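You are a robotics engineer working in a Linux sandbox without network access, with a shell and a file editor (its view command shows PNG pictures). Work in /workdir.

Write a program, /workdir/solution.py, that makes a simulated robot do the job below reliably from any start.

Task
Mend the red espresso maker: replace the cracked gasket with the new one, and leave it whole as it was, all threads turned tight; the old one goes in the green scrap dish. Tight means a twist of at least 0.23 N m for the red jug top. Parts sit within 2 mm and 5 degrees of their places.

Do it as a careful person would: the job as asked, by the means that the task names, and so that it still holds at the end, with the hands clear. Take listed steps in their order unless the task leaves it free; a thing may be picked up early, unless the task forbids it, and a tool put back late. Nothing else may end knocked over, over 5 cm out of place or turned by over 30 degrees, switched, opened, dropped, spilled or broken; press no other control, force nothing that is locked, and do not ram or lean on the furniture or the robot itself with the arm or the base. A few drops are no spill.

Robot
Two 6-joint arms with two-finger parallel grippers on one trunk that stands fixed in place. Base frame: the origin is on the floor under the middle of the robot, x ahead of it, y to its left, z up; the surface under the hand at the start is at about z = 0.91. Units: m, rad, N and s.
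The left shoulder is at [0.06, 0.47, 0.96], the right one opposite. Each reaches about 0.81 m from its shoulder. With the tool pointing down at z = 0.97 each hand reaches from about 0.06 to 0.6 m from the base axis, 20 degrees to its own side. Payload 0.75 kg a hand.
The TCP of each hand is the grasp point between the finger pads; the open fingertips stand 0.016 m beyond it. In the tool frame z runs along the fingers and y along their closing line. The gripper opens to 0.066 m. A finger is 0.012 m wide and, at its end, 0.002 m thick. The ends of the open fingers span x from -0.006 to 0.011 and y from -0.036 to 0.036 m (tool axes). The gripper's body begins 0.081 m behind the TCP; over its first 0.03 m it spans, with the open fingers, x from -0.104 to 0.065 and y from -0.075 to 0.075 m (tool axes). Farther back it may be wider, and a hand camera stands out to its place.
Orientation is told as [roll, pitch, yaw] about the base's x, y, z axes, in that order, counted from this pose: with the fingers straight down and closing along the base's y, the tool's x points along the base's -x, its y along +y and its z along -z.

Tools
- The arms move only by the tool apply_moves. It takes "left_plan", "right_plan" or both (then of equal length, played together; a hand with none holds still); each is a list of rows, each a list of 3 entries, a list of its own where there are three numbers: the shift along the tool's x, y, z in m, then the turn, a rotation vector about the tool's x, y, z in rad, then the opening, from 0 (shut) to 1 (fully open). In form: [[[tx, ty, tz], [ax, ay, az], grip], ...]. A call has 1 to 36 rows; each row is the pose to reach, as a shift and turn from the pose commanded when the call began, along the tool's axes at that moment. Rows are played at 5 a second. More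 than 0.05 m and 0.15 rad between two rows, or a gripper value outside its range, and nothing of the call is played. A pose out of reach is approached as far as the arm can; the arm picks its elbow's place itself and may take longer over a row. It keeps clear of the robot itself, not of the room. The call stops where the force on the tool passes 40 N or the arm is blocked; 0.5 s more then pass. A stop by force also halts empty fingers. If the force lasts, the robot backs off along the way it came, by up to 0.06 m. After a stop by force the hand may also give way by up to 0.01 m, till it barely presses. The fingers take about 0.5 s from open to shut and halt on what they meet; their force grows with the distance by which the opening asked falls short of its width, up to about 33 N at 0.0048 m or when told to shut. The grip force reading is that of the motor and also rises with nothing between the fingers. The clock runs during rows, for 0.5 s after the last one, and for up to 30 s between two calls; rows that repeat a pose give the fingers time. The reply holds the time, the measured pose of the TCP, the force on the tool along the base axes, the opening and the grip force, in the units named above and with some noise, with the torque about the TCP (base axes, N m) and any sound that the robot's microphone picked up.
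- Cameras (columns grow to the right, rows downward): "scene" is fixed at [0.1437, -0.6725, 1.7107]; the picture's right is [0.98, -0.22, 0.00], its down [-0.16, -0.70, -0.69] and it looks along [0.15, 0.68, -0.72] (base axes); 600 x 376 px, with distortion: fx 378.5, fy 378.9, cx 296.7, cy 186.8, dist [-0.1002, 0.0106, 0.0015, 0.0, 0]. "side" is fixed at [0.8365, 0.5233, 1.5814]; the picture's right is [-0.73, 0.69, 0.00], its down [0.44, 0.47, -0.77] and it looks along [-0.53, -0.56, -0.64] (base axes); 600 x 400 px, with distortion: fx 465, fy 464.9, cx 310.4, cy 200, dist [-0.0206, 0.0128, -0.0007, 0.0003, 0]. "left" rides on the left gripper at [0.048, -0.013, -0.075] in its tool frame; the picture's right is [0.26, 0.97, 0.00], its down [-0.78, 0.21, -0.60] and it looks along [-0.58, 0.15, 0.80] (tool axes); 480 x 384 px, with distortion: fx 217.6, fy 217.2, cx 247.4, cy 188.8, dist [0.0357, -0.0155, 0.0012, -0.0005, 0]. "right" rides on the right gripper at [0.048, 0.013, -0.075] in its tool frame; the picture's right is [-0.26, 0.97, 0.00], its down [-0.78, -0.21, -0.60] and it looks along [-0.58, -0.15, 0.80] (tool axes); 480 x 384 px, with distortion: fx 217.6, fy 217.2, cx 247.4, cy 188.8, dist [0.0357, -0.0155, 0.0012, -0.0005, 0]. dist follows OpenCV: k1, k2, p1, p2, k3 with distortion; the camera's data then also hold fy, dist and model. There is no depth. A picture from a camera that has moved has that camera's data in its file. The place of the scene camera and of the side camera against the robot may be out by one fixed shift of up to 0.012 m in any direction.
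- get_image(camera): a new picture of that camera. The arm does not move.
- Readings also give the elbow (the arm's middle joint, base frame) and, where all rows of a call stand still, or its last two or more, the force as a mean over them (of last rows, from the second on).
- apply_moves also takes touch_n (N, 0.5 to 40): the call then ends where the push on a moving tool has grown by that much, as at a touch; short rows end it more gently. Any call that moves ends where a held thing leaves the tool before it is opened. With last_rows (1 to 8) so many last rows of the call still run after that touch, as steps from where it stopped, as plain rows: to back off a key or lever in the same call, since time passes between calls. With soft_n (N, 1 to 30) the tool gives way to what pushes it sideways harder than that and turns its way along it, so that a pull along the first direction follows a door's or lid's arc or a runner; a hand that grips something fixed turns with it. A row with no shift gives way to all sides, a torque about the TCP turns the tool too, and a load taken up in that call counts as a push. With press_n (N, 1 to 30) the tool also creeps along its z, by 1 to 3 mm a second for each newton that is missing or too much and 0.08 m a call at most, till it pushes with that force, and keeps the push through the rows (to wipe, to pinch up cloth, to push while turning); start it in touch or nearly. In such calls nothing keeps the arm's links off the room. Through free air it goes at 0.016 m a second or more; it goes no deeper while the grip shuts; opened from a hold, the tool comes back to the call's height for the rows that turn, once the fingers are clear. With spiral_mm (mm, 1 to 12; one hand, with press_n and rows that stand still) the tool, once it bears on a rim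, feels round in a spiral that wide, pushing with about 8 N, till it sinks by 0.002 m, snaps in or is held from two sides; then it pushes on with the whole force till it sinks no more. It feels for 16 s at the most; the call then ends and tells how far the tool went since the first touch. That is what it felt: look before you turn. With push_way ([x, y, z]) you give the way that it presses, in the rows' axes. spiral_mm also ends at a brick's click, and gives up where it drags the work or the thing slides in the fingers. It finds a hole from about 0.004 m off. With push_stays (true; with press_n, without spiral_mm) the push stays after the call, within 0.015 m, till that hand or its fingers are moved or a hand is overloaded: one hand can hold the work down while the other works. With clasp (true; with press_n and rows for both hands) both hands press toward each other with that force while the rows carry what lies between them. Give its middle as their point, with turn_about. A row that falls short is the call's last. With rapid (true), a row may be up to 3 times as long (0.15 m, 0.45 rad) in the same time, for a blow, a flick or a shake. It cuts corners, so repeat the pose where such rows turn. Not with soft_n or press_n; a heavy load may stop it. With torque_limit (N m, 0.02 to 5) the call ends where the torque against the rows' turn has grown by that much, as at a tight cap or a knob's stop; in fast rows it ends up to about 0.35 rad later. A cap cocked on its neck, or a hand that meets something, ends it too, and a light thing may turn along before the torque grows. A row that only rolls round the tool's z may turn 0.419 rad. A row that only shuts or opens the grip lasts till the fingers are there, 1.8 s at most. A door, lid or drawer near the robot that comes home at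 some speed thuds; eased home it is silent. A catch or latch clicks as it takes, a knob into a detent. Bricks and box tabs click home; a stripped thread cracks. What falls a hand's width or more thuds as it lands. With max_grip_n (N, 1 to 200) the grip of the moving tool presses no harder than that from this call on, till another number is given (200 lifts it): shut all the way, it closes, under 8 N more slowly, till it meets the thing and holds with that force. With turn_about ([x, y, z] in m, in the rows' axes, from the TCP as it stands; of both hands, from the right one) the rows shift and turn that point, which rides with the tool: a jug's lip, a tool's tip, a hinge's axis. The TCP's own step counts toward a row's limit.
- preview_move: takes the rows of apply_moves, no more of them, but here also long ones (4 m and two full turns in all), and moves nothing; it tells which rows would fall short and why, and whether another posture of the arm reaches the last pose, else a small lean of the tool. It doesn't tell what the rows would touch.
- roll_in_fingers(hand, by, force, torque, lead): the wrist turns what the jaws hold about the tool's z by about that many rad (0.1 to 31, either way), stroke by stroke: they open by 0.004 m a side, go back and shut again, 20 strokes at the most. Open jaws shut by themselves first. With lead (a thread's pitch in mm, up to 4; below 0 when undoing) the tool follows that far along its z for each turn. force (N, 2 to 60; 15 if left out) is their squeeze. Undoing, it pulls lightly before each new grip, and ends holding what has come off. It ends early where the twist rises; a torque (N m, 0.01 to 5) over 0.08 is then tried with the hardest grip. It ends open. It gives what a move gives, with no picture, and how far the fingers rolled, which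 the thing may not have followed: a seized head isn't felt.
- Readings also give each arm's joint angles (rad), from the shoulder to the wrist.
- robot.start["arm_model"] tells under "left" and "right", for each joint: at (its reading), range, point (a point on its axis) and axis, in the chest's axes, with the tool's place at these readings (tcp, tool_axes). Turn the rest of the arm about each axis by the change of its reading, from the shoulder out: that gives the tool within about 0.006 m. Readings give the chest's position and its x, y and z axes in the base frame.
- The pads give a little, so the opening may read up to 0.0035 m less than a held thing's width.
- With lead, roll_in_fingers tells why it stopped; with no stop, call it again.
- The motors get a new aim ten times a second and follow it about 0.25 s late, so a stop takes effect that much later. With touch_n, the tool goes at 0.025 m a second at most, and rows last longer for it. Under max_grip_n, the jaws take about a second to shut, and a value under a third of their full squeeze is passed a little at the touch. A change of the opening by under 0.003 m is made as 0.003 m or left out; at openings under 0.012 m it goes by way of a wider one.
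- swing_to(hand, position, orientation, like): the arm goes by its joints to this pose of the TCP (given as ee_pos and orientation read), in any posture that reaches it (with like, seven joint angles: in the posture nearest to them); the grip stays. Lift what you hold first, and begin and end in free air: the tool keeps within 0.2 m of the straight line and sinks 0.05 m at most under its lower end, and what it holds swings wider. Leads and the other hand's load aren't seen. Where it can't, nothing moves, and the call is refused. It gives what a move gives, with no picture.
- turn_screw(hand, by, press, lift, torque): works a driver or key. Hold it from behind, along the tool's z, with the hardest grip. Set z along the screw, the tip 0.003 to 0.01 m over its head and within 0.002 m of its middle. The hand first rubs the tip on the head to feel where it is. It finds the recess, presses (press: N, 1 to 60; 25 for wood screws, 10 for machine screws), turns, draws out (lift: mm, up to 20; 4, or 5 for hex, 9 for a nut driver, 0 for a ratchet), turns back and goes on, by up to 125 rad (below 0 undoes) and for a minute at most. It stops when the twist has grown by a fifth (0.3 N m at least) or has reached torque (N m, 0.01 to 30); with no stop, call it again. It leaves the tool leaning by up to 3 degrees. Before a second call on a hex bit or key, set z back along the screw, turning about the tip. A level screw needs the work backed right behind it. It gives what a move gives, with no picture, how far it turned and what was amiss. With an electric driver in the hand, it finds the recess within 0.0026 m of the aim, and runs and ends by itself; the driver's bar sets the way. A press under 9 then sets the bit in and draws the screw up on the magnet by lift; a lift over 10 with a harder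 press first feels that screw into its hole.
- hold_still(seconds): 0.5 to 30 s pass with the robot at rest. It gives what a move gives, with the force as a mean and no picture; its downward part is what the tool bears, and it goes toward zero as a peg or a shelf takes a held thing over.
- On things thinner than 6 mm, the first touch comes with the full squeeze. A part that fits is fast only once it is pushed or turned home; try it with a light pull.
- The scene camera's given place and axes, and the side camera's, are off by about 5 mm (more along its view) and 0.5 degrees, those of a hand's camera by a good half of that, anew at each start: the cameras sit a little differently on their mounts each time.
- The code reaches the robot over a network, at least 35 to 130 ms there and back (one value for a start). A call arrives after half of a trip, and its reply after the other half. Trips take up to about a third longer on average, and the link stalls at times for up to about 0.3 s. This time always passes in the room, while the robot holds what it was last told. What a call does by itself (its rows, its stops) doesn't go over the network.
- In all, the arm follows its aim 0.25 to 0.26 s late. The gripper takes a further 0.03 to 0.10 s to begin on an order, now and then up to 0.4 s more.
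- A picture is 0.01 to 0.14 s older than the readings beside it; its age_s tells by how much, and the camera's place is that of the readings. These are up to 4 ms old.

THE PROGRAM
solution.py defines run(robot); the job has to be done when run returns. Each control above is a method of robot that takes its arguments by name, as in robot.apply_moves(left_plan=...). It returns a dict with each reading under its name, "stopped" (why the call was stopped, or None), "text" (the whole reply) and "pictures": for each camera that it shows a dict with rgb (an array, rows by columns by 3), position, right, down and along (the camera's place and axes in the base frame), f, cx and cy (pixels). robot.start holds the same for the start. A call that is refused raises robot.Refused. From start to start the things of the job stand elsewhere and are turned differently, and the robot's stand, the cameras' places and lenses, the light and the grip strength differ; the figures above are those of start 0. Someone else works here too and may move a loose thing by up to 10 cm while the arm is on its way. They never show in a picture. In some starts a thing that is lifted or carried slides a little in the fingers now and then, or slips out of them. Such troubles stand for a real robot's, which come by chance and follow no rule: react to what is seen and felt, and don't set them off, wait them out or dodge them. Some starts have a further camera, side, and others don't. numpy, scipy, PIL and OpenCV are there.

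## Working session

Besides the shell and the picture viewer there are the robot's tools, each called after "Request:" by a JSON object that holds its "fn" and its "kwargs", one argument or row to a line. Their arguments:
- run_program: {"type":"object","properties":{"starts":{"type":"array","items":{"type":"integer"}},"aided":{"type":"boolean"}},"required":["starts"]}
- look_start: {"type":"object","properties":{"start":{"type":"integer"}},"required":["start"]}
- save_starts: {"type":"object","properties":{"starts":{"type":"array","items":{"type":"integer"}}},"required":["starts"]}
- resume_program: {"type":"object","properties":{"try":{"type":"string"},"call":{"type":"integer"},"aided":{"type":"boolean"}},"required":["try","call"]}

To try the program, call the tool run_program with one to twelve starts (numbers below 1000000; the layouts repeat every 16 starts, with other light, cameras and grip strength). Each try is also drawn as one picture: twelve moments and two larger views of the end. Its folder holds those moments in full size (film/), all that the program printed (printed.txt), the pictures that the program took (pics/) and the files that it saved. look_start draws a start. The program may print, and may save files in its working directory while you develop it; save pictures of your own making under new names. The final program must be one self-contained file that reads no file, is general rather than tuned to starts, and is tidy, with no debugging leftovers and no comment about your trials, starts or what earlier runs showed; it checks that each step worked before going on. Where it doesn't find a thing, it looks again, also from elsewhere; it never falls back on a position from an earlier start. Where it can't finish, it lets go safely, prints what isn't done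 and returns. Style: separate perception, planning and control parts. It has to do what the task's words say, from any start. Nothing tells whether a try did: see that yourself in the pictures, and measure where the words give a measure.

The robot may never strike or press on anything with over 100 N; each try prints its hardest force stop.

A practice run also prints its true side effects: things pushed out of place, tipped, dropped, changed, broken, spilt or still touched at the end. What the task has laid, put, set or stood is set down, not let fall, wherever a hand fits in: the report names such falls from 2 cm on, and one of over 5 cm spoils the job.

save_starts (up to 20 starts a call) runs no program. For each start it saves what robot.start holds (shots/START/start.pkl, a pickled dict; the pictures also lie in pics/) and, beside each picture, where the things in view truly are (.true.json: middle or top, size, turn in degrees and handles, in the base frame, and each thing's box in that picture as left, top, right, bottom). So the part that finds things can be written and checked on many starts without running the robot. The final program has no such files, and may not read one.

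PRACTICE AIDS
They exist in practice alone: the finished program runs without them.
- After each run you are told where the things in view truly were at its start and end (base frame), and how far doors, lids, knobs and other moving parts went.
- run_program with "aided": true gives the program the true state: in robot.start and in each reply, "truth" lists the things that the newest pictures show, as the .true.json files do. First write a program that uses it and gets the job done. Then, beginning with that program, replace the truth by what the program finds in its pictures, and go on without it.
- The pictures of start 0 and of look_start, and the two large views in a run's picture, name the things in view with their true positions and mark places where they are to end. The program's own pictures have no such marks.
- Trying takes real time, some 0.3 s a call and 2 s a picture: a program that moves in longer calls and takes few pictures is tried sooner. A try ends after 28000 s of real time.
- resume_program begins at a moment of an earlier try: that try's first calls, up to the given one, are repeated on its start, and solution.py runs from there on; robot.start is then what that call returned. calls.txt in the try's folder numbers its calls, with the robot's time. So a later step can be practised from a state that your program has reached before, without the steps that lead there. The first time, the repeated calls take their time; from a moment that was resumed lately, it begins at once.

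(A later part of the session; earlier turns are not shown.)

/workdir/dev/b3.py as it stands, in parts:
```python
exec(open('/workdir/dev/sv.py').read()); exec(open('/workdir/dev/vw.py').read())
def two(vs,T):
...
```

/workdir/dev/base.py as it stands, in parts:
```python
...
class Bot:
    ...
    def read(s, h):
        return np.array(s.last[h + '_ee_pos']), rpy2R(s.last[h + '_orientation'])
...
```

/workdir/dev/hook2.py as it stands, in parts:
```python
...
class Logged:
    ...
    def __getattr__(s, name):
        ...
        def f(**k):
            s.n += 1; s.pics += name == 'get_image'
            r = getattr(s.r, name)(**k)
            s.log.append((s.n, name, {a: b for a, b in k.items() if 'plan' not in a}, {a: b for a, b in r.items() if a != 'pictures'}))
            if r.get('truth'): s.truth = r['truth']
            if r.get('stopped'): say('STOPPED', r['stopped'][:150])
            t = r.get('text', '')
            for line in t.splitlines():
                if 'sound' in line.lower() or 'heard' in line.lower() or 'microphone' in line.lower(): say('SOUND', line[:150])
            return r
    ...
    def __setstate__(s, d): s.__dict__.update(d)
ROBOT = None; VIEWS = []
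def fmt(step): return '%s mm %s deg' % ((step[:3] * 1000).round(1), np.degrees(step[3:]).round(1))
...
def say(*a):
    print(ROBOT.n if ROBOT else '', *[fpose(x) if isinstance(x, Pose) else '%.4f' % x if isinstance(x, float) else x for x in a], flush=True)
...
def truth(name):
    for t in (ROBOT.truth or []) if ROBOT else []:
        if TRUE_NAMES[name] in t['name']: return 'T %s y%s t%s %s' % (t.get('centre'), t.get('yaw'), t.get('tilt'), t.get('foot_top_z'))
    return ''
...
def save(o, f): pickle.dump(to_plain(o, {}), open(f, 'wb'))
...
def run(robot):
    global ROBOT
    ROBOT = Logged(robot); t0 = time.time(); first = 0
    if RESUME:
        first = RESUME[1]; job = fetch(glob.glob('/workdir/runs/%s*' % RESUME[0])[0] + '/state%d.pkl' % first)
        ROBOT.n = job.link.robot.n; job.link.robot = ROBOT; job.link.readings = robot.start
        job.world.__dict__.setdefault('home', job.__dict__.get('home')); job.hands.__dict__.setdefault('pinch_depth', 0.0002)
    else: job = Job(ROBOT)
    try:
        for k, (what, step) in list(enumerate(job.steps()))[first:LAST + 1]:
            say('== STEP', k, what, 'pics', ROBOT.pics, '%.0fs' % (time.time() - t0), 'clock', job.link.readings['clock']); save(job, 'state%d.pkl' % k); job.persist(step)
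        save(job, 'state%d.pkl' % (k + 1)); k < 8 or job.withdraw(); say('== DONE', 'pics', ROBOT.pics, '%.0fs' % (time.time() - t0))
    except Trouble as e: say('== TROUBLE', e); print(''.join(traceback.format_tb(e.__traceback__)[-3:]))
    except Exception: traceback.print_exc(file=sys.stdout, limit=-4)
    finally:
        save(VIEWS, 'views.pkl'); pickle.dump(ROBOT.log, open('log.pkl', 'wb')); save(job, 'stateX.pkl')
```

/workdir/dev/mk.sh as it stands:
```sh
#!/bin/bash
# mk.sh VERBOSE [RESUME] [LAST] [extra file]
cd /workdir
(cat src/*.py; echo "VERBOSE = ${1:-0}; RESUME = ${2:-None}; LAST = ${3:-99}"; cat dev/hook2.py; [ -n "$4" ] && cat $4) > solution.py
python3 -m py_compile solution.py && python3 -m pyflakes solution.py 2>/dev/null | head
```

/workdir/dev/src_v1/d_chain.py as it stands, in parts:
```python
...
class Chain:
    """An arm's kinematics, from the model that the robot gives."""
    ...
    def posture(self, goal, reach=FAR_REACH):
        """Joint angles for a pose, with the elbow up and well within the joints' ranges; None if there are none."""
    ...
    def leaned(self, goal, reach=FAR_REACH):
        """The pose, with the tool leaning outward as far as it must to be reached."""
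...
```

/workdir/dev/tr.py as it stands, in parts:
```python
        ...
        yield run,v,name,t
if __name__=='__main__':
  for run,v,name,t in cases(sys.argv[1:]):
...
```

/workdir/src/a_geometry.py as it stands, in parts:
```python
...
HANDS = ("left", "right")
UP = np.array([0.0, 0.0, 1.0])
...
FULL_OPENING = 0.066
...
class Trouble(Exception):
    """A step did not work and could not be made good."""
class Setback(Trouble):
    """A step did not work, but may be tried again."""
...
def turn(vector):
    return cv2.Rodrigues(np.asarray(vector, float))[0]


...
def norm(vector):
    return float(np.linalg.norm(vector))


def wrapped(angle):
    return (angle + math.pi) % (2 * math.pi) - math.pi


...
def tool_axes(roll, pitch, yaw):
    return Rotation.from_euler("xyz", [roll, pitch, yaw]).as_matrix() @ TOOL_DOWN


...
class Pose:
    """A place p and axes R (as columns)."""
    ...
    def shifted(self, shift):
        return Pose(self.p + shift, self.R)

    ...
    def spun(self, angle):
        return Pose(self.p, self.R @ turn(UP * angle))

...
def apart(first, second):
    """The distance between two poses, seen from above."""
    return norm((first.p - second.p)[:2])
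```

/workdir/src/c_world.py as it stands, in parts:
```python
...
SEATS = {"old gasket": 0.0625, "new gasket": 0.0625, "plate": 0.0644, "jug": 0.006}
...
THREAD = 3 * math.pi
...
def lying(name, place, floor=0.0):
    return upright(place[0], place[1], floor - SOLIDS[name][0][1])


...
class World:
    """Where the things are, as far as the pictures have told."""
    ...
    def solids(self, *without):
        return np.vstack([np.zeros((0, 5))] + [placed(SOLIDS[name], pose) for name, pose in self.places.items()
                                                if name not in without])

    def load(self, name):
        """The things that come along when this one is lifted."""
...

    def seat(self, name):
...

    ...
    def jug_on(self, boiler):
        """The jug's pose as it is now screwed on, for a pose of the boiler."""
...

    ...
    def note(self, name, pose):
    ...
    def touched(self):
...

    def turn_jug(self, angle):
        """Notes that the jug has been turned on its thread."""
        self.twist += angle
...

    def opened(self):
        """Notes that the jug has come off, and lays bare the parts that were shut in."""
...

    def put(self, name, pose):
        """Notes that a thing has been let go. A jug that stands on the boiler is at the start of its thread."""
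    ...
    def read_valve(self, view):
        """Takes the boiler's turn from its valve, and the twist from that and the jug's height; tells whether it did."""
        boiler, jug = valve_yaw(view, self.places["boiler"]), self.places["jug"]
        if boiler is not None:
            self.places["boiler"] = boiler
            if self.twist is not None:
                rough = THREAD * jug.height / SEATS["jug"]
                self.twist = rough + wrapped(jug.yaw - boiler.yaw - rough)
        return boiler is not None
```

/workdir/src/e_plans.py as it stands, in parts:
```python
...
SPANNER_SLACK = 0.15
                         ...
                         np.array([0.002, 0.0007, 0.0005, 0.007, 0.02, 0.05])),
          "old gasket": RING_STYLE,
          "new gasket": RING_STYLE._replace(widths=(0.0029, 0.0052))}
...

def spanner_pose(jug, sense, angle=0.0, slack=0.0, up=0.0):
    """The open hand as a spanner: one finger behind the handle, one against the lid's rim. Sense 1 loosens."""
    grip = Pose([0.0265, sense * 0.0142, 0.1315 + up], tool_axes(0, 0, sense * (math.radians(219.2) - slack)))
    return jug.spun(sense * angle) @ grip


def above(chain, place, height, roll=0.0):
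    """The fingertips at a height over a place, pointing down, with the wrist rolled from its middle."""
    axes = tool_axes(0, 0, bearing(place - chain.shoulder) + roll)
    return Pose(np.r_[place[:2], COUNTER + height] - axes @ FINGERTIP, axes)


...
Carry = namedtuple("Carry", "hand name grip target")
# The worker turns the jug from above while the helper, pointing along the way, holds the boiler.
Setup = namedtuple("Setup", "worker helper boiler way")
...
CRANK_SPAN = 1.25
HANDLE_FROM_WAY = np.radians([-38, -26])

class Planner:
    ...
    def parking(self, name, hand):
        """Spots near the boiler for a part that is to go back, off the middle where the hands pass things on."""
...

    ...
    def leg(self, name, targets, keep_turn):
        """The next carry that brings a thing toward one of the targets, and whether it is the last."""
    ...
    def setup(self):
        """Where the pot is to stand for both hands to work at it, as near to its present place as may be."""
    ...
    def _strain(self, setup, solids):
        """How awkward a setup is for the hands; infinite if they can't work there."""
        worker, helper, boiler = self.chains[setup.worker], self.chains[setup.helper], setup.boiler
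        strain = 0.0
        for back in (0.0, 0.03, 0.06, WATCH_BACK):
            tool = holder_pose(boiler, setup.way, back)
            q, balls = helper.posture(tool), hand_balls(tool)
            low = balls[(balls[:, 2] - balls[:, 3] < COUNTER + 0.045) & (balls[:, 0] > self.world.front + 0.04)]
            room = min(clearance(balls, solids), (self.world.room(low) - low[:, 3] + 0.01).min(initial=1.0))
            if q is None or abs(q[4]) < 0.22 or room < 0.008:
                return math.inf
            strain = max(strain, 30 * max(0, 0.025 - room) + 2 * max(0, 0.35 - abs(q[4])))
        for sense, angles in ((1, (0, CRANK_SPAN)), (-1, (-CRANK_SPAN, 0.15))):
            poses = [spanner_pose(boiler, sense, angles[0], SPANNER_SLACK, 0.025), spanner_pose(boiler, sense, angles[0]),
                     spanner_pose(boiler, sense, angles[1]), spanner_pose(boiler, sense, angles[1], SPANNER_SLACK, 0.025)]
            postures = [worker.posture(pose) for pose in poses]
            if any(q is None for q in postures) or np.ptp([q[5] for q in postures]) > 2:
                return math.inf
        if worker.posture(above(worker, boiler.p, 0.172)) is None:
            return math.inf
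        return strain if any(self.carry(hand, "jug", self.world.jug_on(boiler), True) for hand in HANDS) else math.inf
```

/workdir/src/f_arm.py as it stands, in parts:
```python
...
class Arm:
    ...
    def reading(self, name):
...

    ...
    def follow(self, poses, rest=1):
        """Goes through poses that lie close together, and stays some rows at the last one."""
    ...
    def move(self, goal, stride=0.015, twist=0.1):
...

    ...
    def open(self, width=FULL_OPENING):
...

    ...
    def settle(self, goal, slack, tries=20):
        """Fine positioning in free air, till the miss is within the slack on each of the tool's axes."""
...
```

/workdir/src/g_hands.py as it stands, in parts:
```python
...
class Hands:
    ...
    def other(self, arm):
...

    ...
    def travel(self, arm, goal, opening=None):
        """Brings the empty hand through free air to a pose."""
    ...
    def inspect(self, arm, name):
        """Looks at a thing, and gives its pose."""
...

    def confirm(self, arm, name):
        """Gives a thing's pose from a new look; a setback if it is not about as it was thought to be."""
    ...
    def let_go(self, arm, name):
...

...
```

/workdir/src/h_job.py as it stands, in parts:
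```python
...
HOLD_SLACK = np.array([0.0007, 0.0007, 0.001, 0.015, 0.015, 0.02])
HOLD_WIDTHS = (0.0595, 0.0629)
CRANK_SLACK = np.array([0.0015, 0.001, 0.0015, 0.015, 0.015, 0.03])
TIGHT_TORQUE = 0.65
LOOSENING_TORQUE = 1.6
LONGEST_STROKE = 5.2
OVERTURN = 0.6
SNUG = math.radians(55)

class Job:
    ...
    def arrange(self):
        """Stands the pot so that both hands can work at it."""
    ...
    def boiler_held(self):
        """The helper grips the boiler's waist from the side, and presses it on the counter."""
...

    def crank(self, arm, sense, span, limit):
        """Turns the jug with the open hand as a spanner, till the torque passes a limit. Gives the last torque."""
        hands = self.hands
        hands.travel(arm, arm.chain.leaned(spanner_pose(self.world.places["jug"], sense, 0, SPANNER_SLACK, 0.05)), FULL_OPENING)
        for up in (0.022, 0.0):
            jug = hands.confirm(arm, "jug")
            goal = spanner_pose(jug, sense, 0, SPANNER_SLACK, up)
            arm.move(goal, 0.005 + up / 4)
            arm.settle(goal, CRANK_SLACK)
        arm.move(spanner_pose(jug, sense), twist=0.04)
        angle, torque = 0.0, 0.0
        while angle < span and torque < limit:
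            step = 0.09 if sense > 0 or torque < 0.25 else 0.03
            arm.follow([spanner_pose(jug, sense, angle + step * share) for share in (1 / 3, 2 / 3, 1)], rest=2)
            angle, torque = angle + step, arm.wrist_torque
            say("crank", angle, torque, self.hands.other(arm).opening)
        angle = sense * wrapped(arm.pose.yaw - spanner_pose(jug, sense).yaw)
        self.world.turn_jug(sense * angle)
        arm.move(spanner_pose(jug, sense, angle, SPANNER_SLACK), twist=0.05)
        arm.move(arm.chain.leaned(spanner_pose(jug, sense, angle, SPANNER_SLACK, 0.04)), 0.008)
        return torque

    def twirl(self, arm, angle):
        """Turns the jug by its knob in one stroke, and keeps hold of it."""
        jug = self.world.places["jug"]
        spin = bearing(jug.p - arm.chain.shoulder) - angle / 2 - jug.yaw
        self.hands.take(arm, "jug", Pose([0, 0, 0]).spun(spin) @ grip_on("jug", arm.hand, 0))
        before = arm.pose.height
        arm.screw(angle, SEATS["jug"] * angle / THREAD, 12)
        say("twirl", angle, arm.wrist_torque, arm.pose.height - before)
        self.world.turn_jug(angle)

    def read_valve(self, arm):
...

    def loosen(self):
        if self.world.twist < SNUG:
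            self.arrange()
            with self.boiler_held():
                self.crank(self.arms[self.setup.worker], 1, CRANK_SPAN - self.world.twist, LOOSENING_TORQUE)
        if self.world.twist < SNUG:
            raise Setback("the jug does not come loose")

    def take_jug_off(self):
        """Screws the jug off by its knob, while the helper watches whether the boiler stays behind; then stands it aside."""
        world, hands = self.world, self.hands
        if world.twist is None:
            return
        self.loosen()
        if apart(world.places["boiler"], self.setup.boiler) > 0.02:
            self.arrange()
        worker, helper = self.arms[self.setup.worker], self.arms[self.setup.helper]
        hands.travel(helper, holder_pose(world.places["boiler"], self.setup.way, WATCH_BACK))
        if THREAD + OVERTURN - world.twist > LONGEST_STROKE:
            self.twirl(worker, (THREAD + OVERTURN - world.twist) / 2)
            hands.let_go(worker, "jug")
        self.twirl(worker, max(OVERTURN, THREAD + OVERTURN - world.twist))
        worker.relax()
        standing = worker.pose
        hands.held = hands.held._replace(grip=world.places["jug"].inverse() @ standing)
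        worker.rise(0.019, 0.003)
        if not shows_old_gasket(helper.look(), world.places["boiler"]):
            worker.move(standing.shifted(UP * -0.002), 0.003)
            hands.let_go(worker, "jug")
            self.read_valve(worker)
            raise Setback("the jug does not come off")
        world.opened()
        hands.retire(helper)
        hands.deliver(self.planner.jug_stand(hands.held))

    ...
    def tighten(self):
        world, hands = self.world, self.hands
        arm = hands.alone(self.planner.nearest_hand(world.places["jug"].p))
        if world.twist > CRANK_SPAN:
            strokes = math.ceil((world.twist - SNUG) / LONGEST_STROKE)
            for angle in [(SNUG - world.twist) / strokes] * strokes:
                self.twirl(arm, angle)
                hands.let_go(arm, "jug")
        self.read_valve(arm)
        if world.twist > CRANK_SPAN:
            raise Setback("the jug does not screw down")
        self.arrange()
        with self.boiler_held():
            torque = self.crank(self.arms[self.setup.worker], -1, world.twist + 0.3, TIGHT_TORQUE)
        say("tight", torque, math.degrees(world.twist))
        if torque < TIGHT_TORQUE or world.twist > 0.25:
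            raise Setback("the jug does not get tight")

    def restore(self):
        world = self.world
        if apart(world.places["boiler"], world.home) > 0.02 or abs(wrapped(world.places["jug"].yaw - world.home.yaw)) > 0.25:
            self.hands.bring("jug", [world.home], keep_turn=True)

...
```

Request:
{"fn": "resume_program", "kwargs": {
  "try": "037_start0",
  "call": 287,
  "aided": true
}}

```text
start 0: the program ran to its end; ended at 598 s after 120 calls; force stops 0; side effects: none; picture: runs/040_start0/film.png
truly, at the start (base frame, m): two-cup boiler middle [0.379, 0.115, 0.939], turned -136.0 degrees; new gasket middle [0.442, -0.023, 0.932], turned -96.0 degrees; red jug top middle [0.387, 0.123, 1.013], turned -136.0 degrees; scrap top [0.485, 0.299, 0.914], turned 148.0 degrees; green scrap dish middle [0.485, 0.299, 0.919], turned 148.0 degrees; spares box middle [0.442, -0.023, 0.92], turned -96.0 degrees; kitchen scale tare button middle [0.664, 0.185, 0.929], slid to -0.0 (shut 0.0, open 0.002)
truly, at the end (base frame, m): two-cup boiler middle [0.372, 0.12, 0.939], turned -163.0 degrees; red jug top middle [0.373, 0.108, 1.016], turned 95.0 degrees; cracked gasket middle [0.483, 0.299, 0.916], turned -119.0 degrees; scrap top [0.485, 0.299, 0.914], turned 148.0 degrees; spares box middle [0.442, -0.023, 0.92], turned -96.0 degrees; green scrap dish middle [0.485, 0.299, 0.919], turned 148.0 degrees; kitchen scale tare button middle [0.664, 0.185, 0.929], slid to -0.0 (shut 0.0, open 0.002); top cutlery unit drawer middle [0.54, -0.148, 0.78], slid to 0.0 (shut 0.0, open 0.475); saucer middle [0.7, 0.05, 0.918], turned -90.0 degrees; saucer middle [0.68, -0.09, 0.918], turned -90.0 degrees; kitchen scale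 middle [0.75, 0.24, 0.919], turned -90.0 degrees
truly, parts that move: kitchen scale tare button slides from 0 (shut) to 2 (open) mm: -0 at the start, -0 to -0 on the way, -0 at the end; pantry cupboard drawer slides from 0 (shut) to 475 (open) mm: 0 at the start, 0 to 0 on the way, 0 at the end; top cutlery unit drawer slides from 0 (shut) to 475 (open) mm: 0 at the start, 0 to 0 on the way, 0 at the end; second cutlery unit drawer slides from 0 (shut) to 475 (open) mm: 0 at the start, 0 to 0 on the way, 0 at the end
, [0.962, 1.071], 1)
362 116 0.2214 0.2400 (-96.0, -163.0, 1.016, [0.962, 1.071], 1)
363 102 0.2293 0.2500 (-96.0, -163.0, 1.016, [0.962, 1.071], 1)
364 88 0.0405 0.1300 (-96.0, -163.0, 1.016, [0.962, 1.07], 1)
365 73 0.1457 0.0900 (-97.0, -163.0, 1.016, [0.962, 1.07], 1)
366 STOPPED stopped in row 6 (left hand): the held thing left the tool; the commanded pose is now the measured one
367 59 0.0000 0.0000 (-96.0, -164.0, 1.016, [0.962, 1.071], 1)
368 45 0.0452 0.0600 (-96.0, -164.0, 1.016, [0.962, 1.071], 1)
369 30 0.1023 0.0800 (-95.0, -164.0, 1.016, [0.962, 1.071], 1)
382 16 0.1754 0.2300 (-98.0, -165.0, 1.017, [0.961, 1.073], 2)
383 2 0.1416 0.1500 (-98.0, -165.0, 1.017, [0.961, 1.073], 2)
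384 -13 0.1196 0.0900 (-98.0, -165.0, 1.017, [0.961, 1.073], 2)
385 -27 0.1239 0.1900 (-98.0, -165.0, 1.017, [0.961, 1.073], 2)
386 -41 0.1858 0.2400 (-99.0, -164.0, 1.017, [0.961, 1.073], 2)
387 -56 0.1437 0.2100 (-99.0, -164.0, 1.017, [0.961, 1.073], 2)
388 -70 0.0876 0.1600 (-99.0, -164.0, 1.017, [0.961, 1.073], 2)
389 -84 0.1867 0.2000 (-99.0, -164.0, 1.017, [0.961, 1.073], 2)
390 -99 0.2201 0.2900 (-99.0, -164.0, 1.018, [0.961, 1.074], 3)
391 -113 0.2206 0.2800 (-98.0, -164.0, 1.018, [0.961, 1.074], 3)
392 -127 0.2074 0.1900 (-99.0, -164.0, 1.018, [0.961, 1.074], 3)
393 -142 0.0995 0.1500 (-99.0, -164.0, 1.018, [0.961, 1.074], 3)
394 -156 0.0646 -0.0400 (-98.0, -164.0, 1.018, [0.961, 1.074], 3)
395 STOPPED stopped in row 6 (left hand): the held thing left the tool; the commanded pose is now the measured one
396 -170 0.0004 0.0000 (-98.0, -164.0, 1.018, [0.961, 1.075], 3)
397 -185 0.0645 0.0400 (-98.0, -164.0, 1.018, [0.961, 1.074], 3)
398 -199 0.0560 0.0800 (-98.0, -164.0, 1.017, [0.961, 1.074], 2)
399 -213 0.0663 0.0800 (-98.0, -165.0, 1.017, [0.961, 1.073], 2)
400 -228 0.0964 0.0600 (-98.0, -165.0, 1.017, [0.961, 1.073], 2)
401 -242 0.1008 0.0800 (-98.0, -165.0, 1.017, [0.961, 1.073], 2)
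402 -256 0.0643 0.0500 (-98.0, -165.0, 1.017, [0.961, 1.073], 2)
407 == TROUBLE end
  File "solution.py", line 2445, in run
    say('== STEP', k, what, 'pics', ROBOT.pics, '%.0fs' % (time.time() - t0), 'clock', job.link.readings['clock']); save(job, 'state%d.pkl' % k); job.persist(step)
                                                                                                                                                  ~~~~~~~~~~~^^^^^^
  File "solution.py", line 2329, in persist
    return step()
  File "solution.py", line 2470, in tighten
    raise Trouble('end')
```

```bash
cd /workdir; cut -c1-150 runs/040*/printed.txt | head -14
```

```text
287 == STEP 7 screw the jug tight pics 0 0s clock 413.6000
296 twirl -4.5000 0.0644 -0.0031
298 (-44.0, -145.0, 1.016, [0.963, 1.07], 0)
302 valve (378.6 125.2 h0.0 t0.0 y34) 316.7438
302 setup left (378.6 125.2 h0.0 t0.0 y16) 48.0000
302 carry jug left True (378.6 125.2 h3.5 t0.0 y-27)
319 jug height 0.0003
341    settle True 7 [-0.6  0.   0.1] mm [-0.2  0.  -0.2] deg
345 holder 0.0627
360 145 0.2101 0.2100 (-96.0, -163.0, 1.016, [0.962, 1.071], 1)
361 131 0.2109 0.2200 (-96.0, -163.0, 1.016, [0.962, 1.071], 1)
362 116 0.2214 0.2400 (-96.0, -163.0, 1.016, [0.962, 1.071], 1)
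363 102 0.2293 0.2500 (-96.0, -163.0, 1.016, [0.962, 1.071], 1)
364 88 0.0405 0.1300 (-96.0, -163.0, 1.016, [0.962, 1.07], 1)
```

```bash
cd /workdir; python3 - <<'E'
p='dev/hook2.py'; s=open(p).read()
s=s.replace("            r = getattr(s.r, name)(**k)\n","            t0 = time.time(); r = getattr(s.r, name)(**k); SPENT[name] = SPENT.get(name, 0) + time.time() - t0\n")
s=s.replace("ROBOT = None; VIEWS = []","ROBOT = None; VIEWS = []; SPENT = {}")
s=s.replace("    finally:\n        save(VIEWS","    finally:\n        say('TIME %.0f cpu %.0f' % (time.time() - t0, time.process_time()), {a: round(b) for a, b in SPENT.items()})\n        save(VIEWS")
open(p,'w').write(s)
E
cat > dev/x4.py <<'E'
def rel():
    T = {t['name']: t for t in ROBOT.truth}; j, b = T.get('red jug top'), T.get('two-cup boiler')
    return j and b and ((j['yaw'] - b['yaw'] + 180) % 360 - 180, b['yaw'], j['centre'][2], j['foot_top_z'], j['tilt'])
HANDLE_FROM_WAY = np.radians([46, 56])
Planner._strain = lambda self, setup, solids: 0.0 if setup.worker == 'left' and abs(setup.way - math.radians(48)) < 0.01 else math.inf
def tighten(self):
    world, hands = self.world, self.hands; arm = self.arms['left']
    for _ in range(2):
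        self.twirl(arm, -4.55); hands.let_go(arm, 'jug'); say(rel()); hands.inspect(arm, 'jug')
    self.read_valve(arm); self.arrange()
    def pose(jug, angle=0, slack=0, up=0):
        P = spanner_pose(jug, -1, angle, slack, up)
        return P @ Pose([0.008, 0, 0], turn(UP * math.pi)) if flip else P
    with self.boiler_held():
      for rep in range(2):
        def span(f):
            nonlocal flip; flip = f; last = None
            for a in np.arange(-0.15, 3.8, 0.05):
                q = arm.chain.posture(pose(world.places['jug'], a))
                if q is None or last is not None and abs(q[5] - last) > 1: break
                last = q[5]
            return a - 0.1
        flip = False; top, flip = max((span(f), f) for f in (False, True)); say('span', top, flip)
        top = min(top, wrapped(world.places['jug'].yaw - self.setup.way) + 1.9)
        hands.travel(arm, arm.chain.leaned(pose(world.places["jug"], 0, SPANNER_SLACK, 0.05)), FULL_OPENING)
        for up in (0.022, 0.0):
            jug = hands.confirm(arm, "jug"); goal = pose(jug, 0, SPANNER_SLACK, up)
            arm.move(goal, 0.005 + up / 4); arm.settle(goal, CRANK_SLACK)
        arm.move(pose(jug), twist=0.04)
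        angle, torque = 0.0, 0.0
        while angle < top and torque < 0.75:
            step = 0.12 if torque < 0.3 else 0.05
            arm.follow([pose(jug, angle + step * share) for share in (1 / 2, 1)], rest=1)
            angle, torque = angle + step, arm.wrist_torque
            say("crank", angle, torque, arm.reading('torque')[2], rel())
        angle = -wrapped(arm.pose.yaw - pose(jug).yaw + angle) + angle
        world.turn_jug(-angle)
        arm.move(pose(jug, angle, SPANNER_SLACK), twist=0.05); say(rel())
        arm.move(arm.chain.leaned(pose(jug, angle, SPANNER_SLACK, 0.04)), 0.008)
        if torque >= 0.75 or wrapped(world.places['jug'].yaw - self.setup.way) < -1.7: break
    raise Trouble('end')
Job.tighten = tighten
E
dev/mk.sh 0 '("037",7)' 99 dev/x4.py
```

```text
(no output)
```

Request:
{"fn": "resume_program", "kwargs": {
  "try": "037_start0",
  "call": 287,
  "aided": true
}}

```text
start 0: the program ran to its end; ended at 553 s after 98 calls; force stops 0; side effects: none; picture: runs/041_start0/film.png
truly, at the start (base frame, m): two-cup boiler middle [0.379, 0.115, 0.939], turned -136.0 degrees; new gasket middle [0.442, -0.023, 0.932], turned -96.0 degrees; red jug top middle [0.387, 0.123, 1.013], turned -136.0 degrees; scrap top [0.485, 0.299, 0.914], turned 148.0 degrees; green scrap dish middle [0.485, 0.299, 0.919], turned 148.0 degrees; spares box middle [0.442, -0.023, 0.92], turned -96.0 degrees; kitchen scale tare button middle [0.664, 0.185, 0.929], slid to -0.0 (shut 0.0, open 0.002)
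truly, at the end (base frame, m): two-cup boiler middle [0.378, 0.121, 0.939], turned -84.0 degrees; red jug top middle [0.383, 0.132, 1.012], turned -114.0 degrees; cracked gasket middle [0.483, 0.299, 0.916], turned -119.0 degrees; scrap top [0.485, 0.299, 0.914], turned 148.0 degrees; spares box middle [0.442, -0.023, 0.92], turned -96.0 degrees; green scrap dish middle [0.485, 0.299, 0.919], turned 148.0 degrees; kitchen scale tare button middle [0.664, 0.185, 0.929], slid to -0.0 (shut 0.0, open 0.002); saucer middle [0.7, 0.05, 0.918], turned -90.0 degrees; pantry cupboard drawer middle [0.54, 0.285, 0.781], slid to 0.0 (shut 0.0, open 0.475); top cutlery unit drawer middle [0.54, -0.148, 0.78], slid to 0.0 (shut 0.0, open 0.475); saucer middle [0.68, -0.09, 0.918], turned -90.0 degrees; kitchen scale middle [0.75, 0.24, 0.919], turned -90.0 degrees
truly, parts that move: kitchen scale tare button slides from 0 (shut) to 2 (open) mm: -0 at the start, -0 to -0 on the way, -0 at the end; pantry cupboard drawer slides from 0 (shut) to 475 (open) mm: 0 at the start, 0 to 0 on the way, 0 at the end; top cutlery unit drawer slides from 0 (shut) to 475 (open) mm: 0 at the start, 0 to 0 on the way, 0 at the end; second cutlery unit drawer slides from 0 (shut) to 475 (open) mm: 0 at the start, 0 to 0 on the way, 0 at the end
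287 == STEP 7 screw the jug tight pics 0 0s clock 413.6000
295 twirl -4.5500 0.0526 -0.0030
297 (-40.0, -151.0, 1.016, [0.963, 1.07], 0)
309 twirl -4.5500 0.0860 -0.0035
311 (63.0, -154.0, 1.013, [0.96, 1.067], 0)
315 valve (379.5 127.4 h0.0 t0.0 y25) 63.4960
315 setup left (379.5 127.4 h0.0 t0.0 y99) 48.0000
315 carry jug left True (379.5 127.4 h0.7 t0.0 y162)
333 jug height 0.0002
353 holder 0.0627
354 span 2.6000 False
365 crank 0.1200 0.0847 0.0500 (56.0, -80.0, 1.013, [0.96, 1.067], 0)
366 crank 0.2400 0.1387 0.1100 (49.0, -80.0, 1.013, [0.96, 1.067], 0)
367 crank 0.3600 0.0711 0.1000 (42.0, -80.0, 1.013, [0.96, 1.067], 0)
368 crank 0.4800 0.0510 0.0600 (34.0, -80.0, 1.013, [0.959, 1.067], 0)
369 crank 0.6000 0.0439 0.0500 (27.0, -80.0, 1.013, [0.959, 1.066], 0)
370 crank 0.7200 0.0570 0.0600 (20.0, -80.0, 1.013, [0.959, 1.066], 0)
371 crank 0.8400 0.0316 0.0200 (14.0, -80.0, 1.013, [0.959, 1.066], 0)
372 crank 0.9600 0.0082 0.0600 (6.0, -80.0, 1.013, [0.959, 1.066], 0)
373 crank 1.0800 0.0834 0.0800 (0.0, -80.0, 1.013, [0.959, 1.066], 0)
374 crank 1.2000 0.0942 0.0900 (-6.0, -80.0, 1.013, [0.959, 1.066], 0)
375 crank 1.3200 0.0972 0.1000 (-14.0, -80.0, 1.012, [0.959, 1.066], 0)
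376 crank 1.4400 0.1183 0.0700 (-20.0, -80.0, 1.012, [0.959, 1.066], 0)
377 crank 1.5600 0.3560 0.4400 (-25.0, -80.0, 1.012, [0.959, 1.066], 0)
378 crank 1.6100 0.5163 0.6300 (-27.0, -80.0, 1.012, [0.959, 1.066], 0)
379 crank 1.6600 0.6361 0.8300 (-28.0, -81.0, 1.012, [0.959, 1.066], 0)
380 crank 1.7100 0.6849 0.9000 (-29.0, -83.0, 1.012, [0.959, 1.066], 0)
381 crank 1.7600 0.8234 1.0300 (-30.0, -84.0, 1.012, [0.959, 1.066], 0)
382 (-30.0, -84.0, 1.012, [0.959, 1.066], 0)
385 == TROUBLE end
  File "solution.py", line 2445, in run
    say('== STEP', k, what, 'pics', ROBOT.pics, '%.0fs' % (time.time() - t0), 'clock', job.link.readings['clock']); save(job, 'state%d.pkl' % k); job.persist(step)
                                                                                                                                                  ~~~~~~~~~~~^^^^^^
  File "solution.py", line 2329, in persist
    return step()
  File "solution.py", line 2492, in tighten
    raise Trouble('end')

385 TIME 332 cpu 12 {'swing_to': 33, 'get_image': 27, 'apply_moves': 262}
```

```bash
cd /workdir; cut -c1-150 runs/041*/printed.txt | head -30
```

```text
287 == STEP 7 screw the jug tight pics 0 0s clock 413.6000
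295 twirl -4.5500 0.0526 -0.0030
297 (-40.0, -151.0, 1.016, [0.963, 1.07], 0)
309 twirl -4.5500 0.0860 -0.0035
311 (63.0, -154.0, 1.013, [0.96, 1.067], 0)
315 valve (379.5 127.4 h0.0 t0.0 y25) 63.4960
315 setup left (379.5 127.4 h0.0 t0.0 y99) 48.0000
315 carry jug left True (379.5 127.4 h0.7 t0.0 y162)
333 jug height 0.0002
353 holder 0.0627
354 span 2.6000 False
365 crank 0.1200 0.0847 0.0500 (56.0, -80.0, 1.013, [0.96, 1.067], 0)
366 crank 0.2400 0.1387 0.1100 (49.0, -80.0, 1.013, [0.96, 1.067], 0)
367 crank 0.3600 0.0711 0.1000 (42.0, -80.0, 1.013, [0.96, 1.067], 0)
368 crank 0.4800 0.0510 0.0600 (34.0, -80.0, 1.013, [0.959, 1.067], 0)
369 crank 0.6000 0.0439 0.0500 (27.0, -80.0, 1.013, [0.959, 1.066], 0)
370 crank 0.7200 0.0570 0.0600 (20.0, -80.0, 1.013, [0.959, 1.066], 0)
371 crank 0.8400 0.0316 0.0200 (14.0, -80.0, 1.013, [0.959, 1.066], 0)
372 crank 0.9600 0.0082 0.0600 (6.0, -80.0, 1.013, [0.959, 1.066], 0)
373 crank 1.0800 0.0834 0.0800 (0.0, -80.0, 1.013, [0.959, 1.066], 0)
374 crank 1.2000 0.0942 0.0900 (-6.0, -80.0, 1.013, [0.959, 1.066], 0)
375 crank 1.3200 0.0972 0.1000 (-14.0, -80.0, 1.012, [0.959, 1.066], 0)
376 crank 1.4400 0.1183 0.0700 (-20.0, -80.0, 1.012, [0.959, 1.066], 0)
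377 crank 1.5600 0.3560 0.4400 (-25.0, -80.0, 1.012, [0.959, 1.066], 0)
378 crank 1.6100 0.5163 0.6300 (-27.0, -80.0, 1.012, [0.959, 1.066], 0)
379 crank 1.6600 0.6361 0.8300 (-28.0, -81.0, 1.012, [0.959, 1.066], 0)
380 crank 1.7100 0.6849 0.9000 (-29.0, -83.0, 1.012, [0.959, 1.066], 0)
381 crank 1.7600 0.8234 1.0300 (-30.0, -84.0, 1.012, [0.959, 1.066], 0)
382 (-30.0, -84.0, 1.012, [0.959, 1.066], 0)
385 == TROUBLE end
```

```bash
cd /workdir; python3 - <<'E'
p='src/e_plans.py'; s=open(p).read()
old=s[s.index('def spanner_pose('):s.index('def above(')]
new='''class Spanner(namedtuple("Spanner", "sense flipped")):
    """The open hand as a spanner: one finger behind the handle, one against the lid's rim. Sense 1 loosens. Flipped,
    the two fingers change places."""

    def pose(self, jug, angle=0.0, slack=0.0, up=0.0):
        grip = Pose([0.0265, self.sense * 0.0142, 0.1315 + up], tool_axes(0, 0, self.sense * (math.radians(219.2) - slack)))
        tool = jug.spun(self.sense * angle) @ grip
        return tool @ Pose([0.008, 0, 0]).spun(math.pi) if self.flipped else tool

    def stroke(self, chain, jug, span):
        """How far, up to a span, an arm can turn the jug in this way."""
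        last = chain.posture(self.pose(jug, 0, SPANNER_SLACK, 0.022))
        for angle in np.linspace(0, span, 2 + int(span / 0.1)):
            q = chain.posture(self.pose(jug, angle))
            if q is None or last is None or abs(q[5] - last[5]) > 1:
                return max(0.0, angle - 0.15)
            last = q
        return span


def best_spanner(chain, jug, sense, span):
    spanners = (Spanner(sense, flipped) for flipped in (False, True))
    return max(((spanner.stroke(chain, jug, span), spanner) for spanner in spanners), key=lambda option: option[0])


'''
s=s.replace(old,new)
old=s[s.index('        for sense, angles in ((1, (0, CRANK_SPAN))'):s.index('        if worker.posture(above(worker, boiler.p, 0.172))')]
new='''        for sense, first, last in ((1, 0.0, CRANK_SPAN), (-1, CRANK_SPAN, -0.7)):
            stroke, spanner = best_spanner(worker, boiler.spun(first), sense, abs(last - first))
            if stroke < abs(last - first):
                return math.inf
            strain += 0.1 * spanner.flipped
'''
s=s.replace(old,new)
s=s.replace("HANDLE_FROM_WAY = np.radians([-38, -26])","HANDLE_FROM_WAY = np.radians([-42, -24])\nHANDLE_SWEEP = math.radians(108)")
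s=s.replace("# The worker turns the jug from above while the helper, pointing along the way, holds the boiler.","# The worker turns the jug from above while the helper, pointing along the way, holds the boiler. The valve then has\n# to lie beyond the helper's fingertips, and the handle may sweep only so far to either side.")
open(p,'w').write(s)

p='src/c_world.py'; s=open(p).read()
s=s.replace("""                rough = THREAD * jug.height / SEATS["jug"]
""","""                by_height = THREAD * jug.height / SEATS["jug"]
                rough = float(np.clip(self.twist, by_height - 1.3, by_height + 1.3))
""")
open(p,'w').write(s)

p='src/h_job.py'; s=open(p).read()
old=s[s.index('    def crank(self'):s.index('    def twirl(self')]
new='''    def crank(self, sense, span, limit):
        """Turns the held pot's jug with the worker's open hand, till the torque passes a limit. Gives the last torque."""
        world, hands, arm = self.world, self.hands, self.arms[self.setup.worker]
        jug = world.places["jug"]
        span = min(span, HANDLE_SWEEP - sense * wrapped(jug.yaw - self.setup.way))
        span, spanner = best_spanner(arm.chain, jug, sense, span)
        hands.travel(arm, arm.chain.leaned(spanner.pose(jug, 0, SPANNER_SLACK, 0.05)), FULL_OPENING)
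        angle, torque = 0.0, 0.0
        try:
            for up in (0.022, 0.0):
                jug = hands.confirm(arm, "jug")
                goal = spanner.pose(jug, 0, SPANNER_SLACK, up)
                arm.move(goal, 0.005 + up / 4)
                arm.settle(goal, CRANK_SLACK)
            arm.move(spanner.pose(jug), twist=0.04)
            while angle < span - 0.01 and torque < limit:
                free = world.twist + sense * angle > 0.45
                step = min(span - angle, 0.04 if torque > 0.25 and sense < 0 else 0.3 if free else 0.12)
                if arm.follow([spanner.pose(jug, angle + step * share) for share in (0.25, 0.5, 0.75, 1)]):
                    raise Setback("the hand was stopped at the jug's handle")
                angle, torque = angle + step, arm.wrist_torque
                say("crank", angle, torque, self.hands.other(arm).opening, truth("jug"), truth("boiler"))
        finally:
            angle = max(0.0, angle + sense * wrapped(arm.pose.yaw - spanner.pose(jug, angle).yaw))
            world.turn_jug(sense * angle)
            up = max(0.0, arm.pose.height - spanner.pose(jug).height - 0.002)
            arm.move(spanner.pose(jug, angle, SPANNER_SLACK, up), twist=0.05)
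            arm.move(arm.chain.leaned(arm.pose.shifted(UP * (0.04 - up))), 0.008)
        return torque

'''
s=s.replace(old,new)
old=s[s.index('    def loosen(self'):s.index('    def take_jug_off')]
new='''    def loosen(self):
        self.arrange()
        with self.boiler_held():
            torque = self.crank(1, CRANK_SPAN, LOOSENING_TORQUE)
        if torque > LOOSENING_TORQUE:
            raise Setback("the jug does not come loose")

'''
s=s.replace(old,new)
s=s.replace("""        self.loosen()
        if apart(world.places["boiler"], self.setup.boiler) > 0.02:
""","""        if world.twist < SNUG:
            self.loosen()
        if apart(world.places["boiler"], self.setup.boiler) > 0.02:
""")
s=s.replace("""            self.read_valve(worker)
            raise Setback("the jug does not come off")
""","""            self.read_valve(worker)
            if world.twist < FIRST_CRANK - 0.3:
                self.loosen()
            raise Setback("the jug does not come off")
""")
old=s[s.index('        if world.twist > CRANK_SPAN:\n            strokes'):s.index('    def restore')]
new='''        if world.twist > FIRST_CRANK:
            strokes = math.ceil((world.twist - SNUG) / LONGEST_STROKE)
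            for angle in [(SNUG - world.twist) / strokes] * strokes:
                self.twirl(arm, angle)
                hands.let_go(arm, "jug")
        self.read_valve(arm)
        if world.twist > FIRST_CRANK:
            raise Setback("the jug does not screw down")
        self.arrange()
        with self.boiler_held():
            torque = self.crank(-1, math.inf, TIGHT_TORQUE)
        say("tight", torque, math.degrees(world.twist))
        if torque < TIGHT_TORQUE or world.twist > 0.35:
            raise Setback("the jug does not get tight")

'''
s=s.replace(old,new)
s=s.replace("SNUG = math.radians(55)","SNUG = math.radians(50)\nFIRST_CRANK = math.radians(125)").replace("TIGHT_TORQUE = 0.65","TIGHT_TORQUE = 0.55").replace("HOLD_WIDTHS = (0.0595, 0.0629)","HOLD_WIDTHS = (0.0595, 0.0642)")
open(p,'w').write(s)
E
cat > dev/pl.py <<'E'
exec(open('/workdir/dev/sv.py').read())
import sys, os
def world_of(s):
    start,pl,rm=pickle.load(open('/workdir/dev/world%d.pkl'%s,'rb')); w=World(); w.places={k:Pose(*v) for k,v in pl.items()}; w.room_map,w.front=rm
    return w,Planner(w,{h:Chain(start,h) for h in HANDS})
if __name__=='__main__':
  for s in map(int,sys.argv[1:]):
    w,P=world_of(s); home=w.places['boiler']; t=time.time(); st=P.setup(); t1=time.time()-t; w.touched()
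    out=['%d %s move %.0f turn %.0f way %.0f strain %.2f %.1fs'%(s,st.worker,1000*norm(st.boiler.p-home.p),math.degrees(wrapped(st.boiler.yaw-home.yaw)),math.degrees(st.way),P._strain(st,w.solids('jug','boiler')),t1)]
    def go(name,targets,keep=False):
        t=time.time(); o=name+':'
        try:
            for _ in range(3):
                c,last=P.leg(name,targets,keep); o+=' %s%.2f(%.2f,%.2f)'%(c.hand[0],math.asin(c.grip.R[:,0][2]),*c.target.p[:2]); w.note(name,c.target)
                if last: break
        except Trouble as e: o+=' NONE'
        out.append(o+' %.0fs'%(time.time()-t))
    go('jug',[st.boiler],True)
    w.note('jug',st.boiler); w.opened(); w.places['jug']=w.seat('jug').spun(math.pi)
    go('jug',P.parking('jug',st.worker)); go('plate',P.parking('plate',st.worker))
    go('old gasket',[lying('old gasket',w.places['dish'].p,0.004)]); go('new gasket',[w.seat('new gasket')])
    go('plate',[w.seat('plate')]); go('jug',[w.seat('jug').spun(THREAD+OVERTURN)],True)
    w.put('jug',w.places['jug']); w.twist=1.1; w.note('jug',w.jug_on(st.boiler.spun(-0.2))); t=time.time(); s2=P.setup()
    out.append('setup2 %s move %.0f turn %.0f %.0fs'%(s2.worker,1000*apart(s2.boiler,st.boiler),math.degrees(wrapped(s2.boiler.yaw-w.places['boiler'].yaw)),time.time()-t))
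    w.twist=-0.5; w.note('jug',w.jug_on(s2.boiler)); go('jug',[home],True)
    print(' | '.join(out),flush=True)
E
(python3 dev/pl.py 0 1 2 3 4 5 6 7 > /tmp/a.txt 2>&1 &  python3 dev/pl.py 8 9 10 11 12 13 14 15 > /tmp/b.txt 2>&1; wait); cat /tmp/a.txt /tmp/b.txt
```

```text
0 left move 0 turn 0 way 72 strain 0.45 0.0s | jug: l0.00(0.38,0.12) 0s | jug: l0.00(0.37,0.23) 0s | plate: l0.12(0.37,0.38) 0s | old gasket: l0.12(0.49,0.31) 0s | new gasket: l0.41(0.38,0.12) 0s | plate: l0.12(0.38,0.12) 0s | jug: l0.00(0.38,0.12) 0s | setup2 left move 0 turn 0 0s | jug: l0.00(0.38,0.12) 0s
1 left move 17 turn -64 way 114 strain 0.00 0.1s | jug: l0.00(0.38,0.14) 0s | jug: l0.00(0.34,0.26) 0s | plate: l0.12(0.29,0.09) 0s | old gasket: l0.12(0.43,0.40) 0s | new gasket: l0.11(0.38,0.14) 0s | plate: l0.12(0.38,0.14) 0s | jug: l0.00(0.38,0.14) 0s | setup2 left move 0 turn 0 0s | jug: l0.00(0.38,0.12) 0s
2 left move 0 turn -49 way 48 strain 0.10 0.1s | jug: l0.00(0.36,0.19) 0s | jug: l0.00(0.30,0.11) 0s | plate: l0.12(0.29,0.26) 0s | old gasket: l0.12(0.36,0.35) 0s | new gasket: l0.27(0.36,0.19) 0s | plate: l0.12(0.36,0.19) 0s | jug: l0.00(0.36,0.19) 0s | setup2 left move 0 turn 0 0s | jug: l0.00(0.36,0.19) 0s
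3 left move 27 turn -12 way 96 strain 0.30 0.1s | jug: l-0.15(0.43,0.17) 0s | jug: l0.00(0.30,0.21) 0s | plate: l0.12(0.30,0.35) 0s | old gasket: l0.12(0.46,0.33) 0s | new gasket: l0.12(0.43,0.17) 0s | plate: l0.12(0.43,0.17) 0s | jug: l0.00(0.43,0.17) 0s | setup2 left move 0 turn 11 0s | jug: l-0.15(0.45,0.16) 0s
4 left move 0 turn -111 way 48 strain 0.10 0.1s | jug: l0.00(0.35,0.21) 0s | jug: l0.00(0.32,0.12) 0s | plate: l0.12(0.50,0.45) 0s | old gasket: l0.12(0.39,0.35) 0s | new gasket: l0.11(0.35,0.21) 0s | plate: l0.12(0.35,0.21) 0s | jug: l0.00(0.35,0.21) 0s | setup2 left move 0 turn 0 0s | jug: l0.00(0.35,0.21) 0s
5 right move 145 turn -131 way -12 strain 0.10 0.7s | jug: l-0.30(0.32,0.00) r-0.30(0.30,-0.09) 0s | jug: r0.00(0.35,-0.21) 0s | plate: r0.11(0.29,-0.33) 0s | old gasket: l0.41(0.46,0.18) 0s | new gasket: r0.12(0.30,-0.09) 0s | plate: r0.11(0.30,-0.09) 0s | jug: r0.00(0.30,-0.09) 0s | setup2 right move 0 turn 0 0s | jug: NONE 1s
6 left move 0 turn -37 way 30 strain 0.20 0.3s | jug: l0.00(0.35,0.20) 0s | jug: l0.00(0.46,0.27) 0s | plate: l0.12(0.49,0.41) 0s | old gasket: l0.12(0.34,0.38) 0s | new gasket: l0.12(0.35,0.20) 0s | plate: l0.12(0.35,0.20) 0s | jug: l0.00(0.35,0.20) 0s | setup2 left move 0 turn 11 0s | jug: l0.00(0.35,0.20) 0s
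7 left move 0 turn -71 way 42 strain 0.10 0.1s | jug: l0.00(0.42,0.18) 0s | jug: l0.00(0.40,0.30) 0s | plate: l0.12(0.35,0.12) 0s | old gasket: l0.12(0.56,0.32) 0s | new gasket: l0.41(0.42,0.18) 0s | plate: l0.12(0.42,0.18) 0s | jug: l0.00(0.42,0.18) 0s | setup2 left move 0 turn 0 0s | jug: l0.00(0.42,0.18) 0s
8 left move 0 turn 0 way 90 strain 0.20 0.0s | jug: l0.00(0.35,0.15) 0s | jug: l0.00(0.34,0.27) 0s | plate: l0.12(0.46,0.21) 0s | old gasket: l0.12(0.46,0.37) 0s | new gasket: l0.27(0.35,0.15) 0s | plate: l0.12(0.35,0.15) 0s | jug: l0.00(0.35,0.15) 0s | setup2 left move 0 turn 0 0s | jug: l0.00(0.35,0.15) 0s
9 left move 35 turn 22 way 90 strain 0.00 0.1s | jug: l0.00(0.38,0.21) 0s | jug: l0.00(0.38,0.33) 0s | plate: l0.12(0.35,0.12) 0s | old gasket: l0.12(0.52,0.39) 0s | new gasket: r0.12(0.38,0.00) l0.11(0.38,0.21) 0s | plate: l0.12(0.38,0.21) 0s | jug: l0.00(0.38,0.21) 0s | setup2 left move 0 turn 0 0s | jug: l0.00(0.40,0.24) 0s
10 left move 25 turn -82 way 78 strain 0.00 0.2s | jug: l0.00(0.34,0.11) 0s | jug: l0.00(0.32,0.21) 0s | plate: l0.12(0.34,0.35) 0s | old gasket: l0.12(0.46,0.25) 0s | new gasket: l0.41(0.34,0.11) 0s | plate: l0.12(0.34,0.11) 0s | jug: l0.00(0.34,0.11) 0s | setup2 left move 0 turn 0 0s | jug: l0.00(0.36,0.09) 0s
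11 left move 273 turn -32 way 42 strain 0.10 0.4s | jug: l0.00(0.32,0.12) 0s | jug: l0.00(0.43,0.12) 0s | plate: l0.12(0.34,0.39) 0s | old gasket: l0.12(0.37,0.25) 0s | new gasket: l0.12(0.32,0.12) 0s | plate: l0.12(0.32,0.12) 0s | jug: l0.00(0.32,0.12) 0s | setup2 left move 0 turn 0 0s | jug: l0.00(0.36,0.39) 0s
12 right move 11 turn -84 way -18 strain 0.10 0.2s | jug: r0.00(0.40,-0.15) 0s | jug: r0.00(0.44,-0.27) 0s | plate: r0.11(0.32,-0.24) 0s | old gasket: r0.11(0.29,0.05) l0.12(0.46,0.30) 0s | new gasket: r0.12(0.40,-0.15) 0s | plate: r0.11(0.40,-0.15) 0s | jug: r0.00(0.40,-0.15) 0s | setup2 right move 0 turn 0 0s | jug: r0.00(0.40,-0.14) 0s
13 left move 0 turn -71 way 24 strain 0.10 0.1s | jug: l0.00(0.33,0.12) 0s | jug: l0.00(0.32,0.23) 0s | plate: l0.12(0.34,0.36) 0s | old gasket: l0.12(0.46,0.24) 0s | new gasket: r0.12(0.30,0.00) l0.12(0.33,0.12) 0s | plate: l0.12(0.33,0.12) 0s | jug: l0.00(0.33,0.12) 0s | setup2 left move 0 turn 0 0s | jug: l0.00(0.33,0.12) 0s
14 left move 42 turn -72 way 42 strain 0.10 0.5s | jug: l-0.15(0.38,0.14) 0s | jug: l0.00(0.34,0.26) 0s | plate: l0.12(0.29,0.11) 0s | old gasket: l0.12(0.50,0.40) 0s | new gasket: l0.27(0.38,0.14) 0s | plate: l0.12(0.38,0.14) 0s | jug: l0.00(0.38,0.14) 0s | setup2 left move 0 turn 0 0s | jug: l-0.15(0.41,0.10) 0s
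15 left move 0 turn 0 way 78 strain 0.10 0.0s | jug: l0.00(0.38,0.14) 0s | jug: l0.00(0.32,0.23) 0s | plate: l0.12(0.30,0.09) 0s | old gasket: l0.12(0.45,0.28) 0s | new gasket: r0.12(0.32,-0.01) l0.11(0.38,0.14) 0s | plate: l0.12(0.38,0.14) 0s | jug: l0.00(0.38,0.14) 0s | setup2 left move 0 turn 0 0s | jug: l0.00(0.38,0.14) 0s
```

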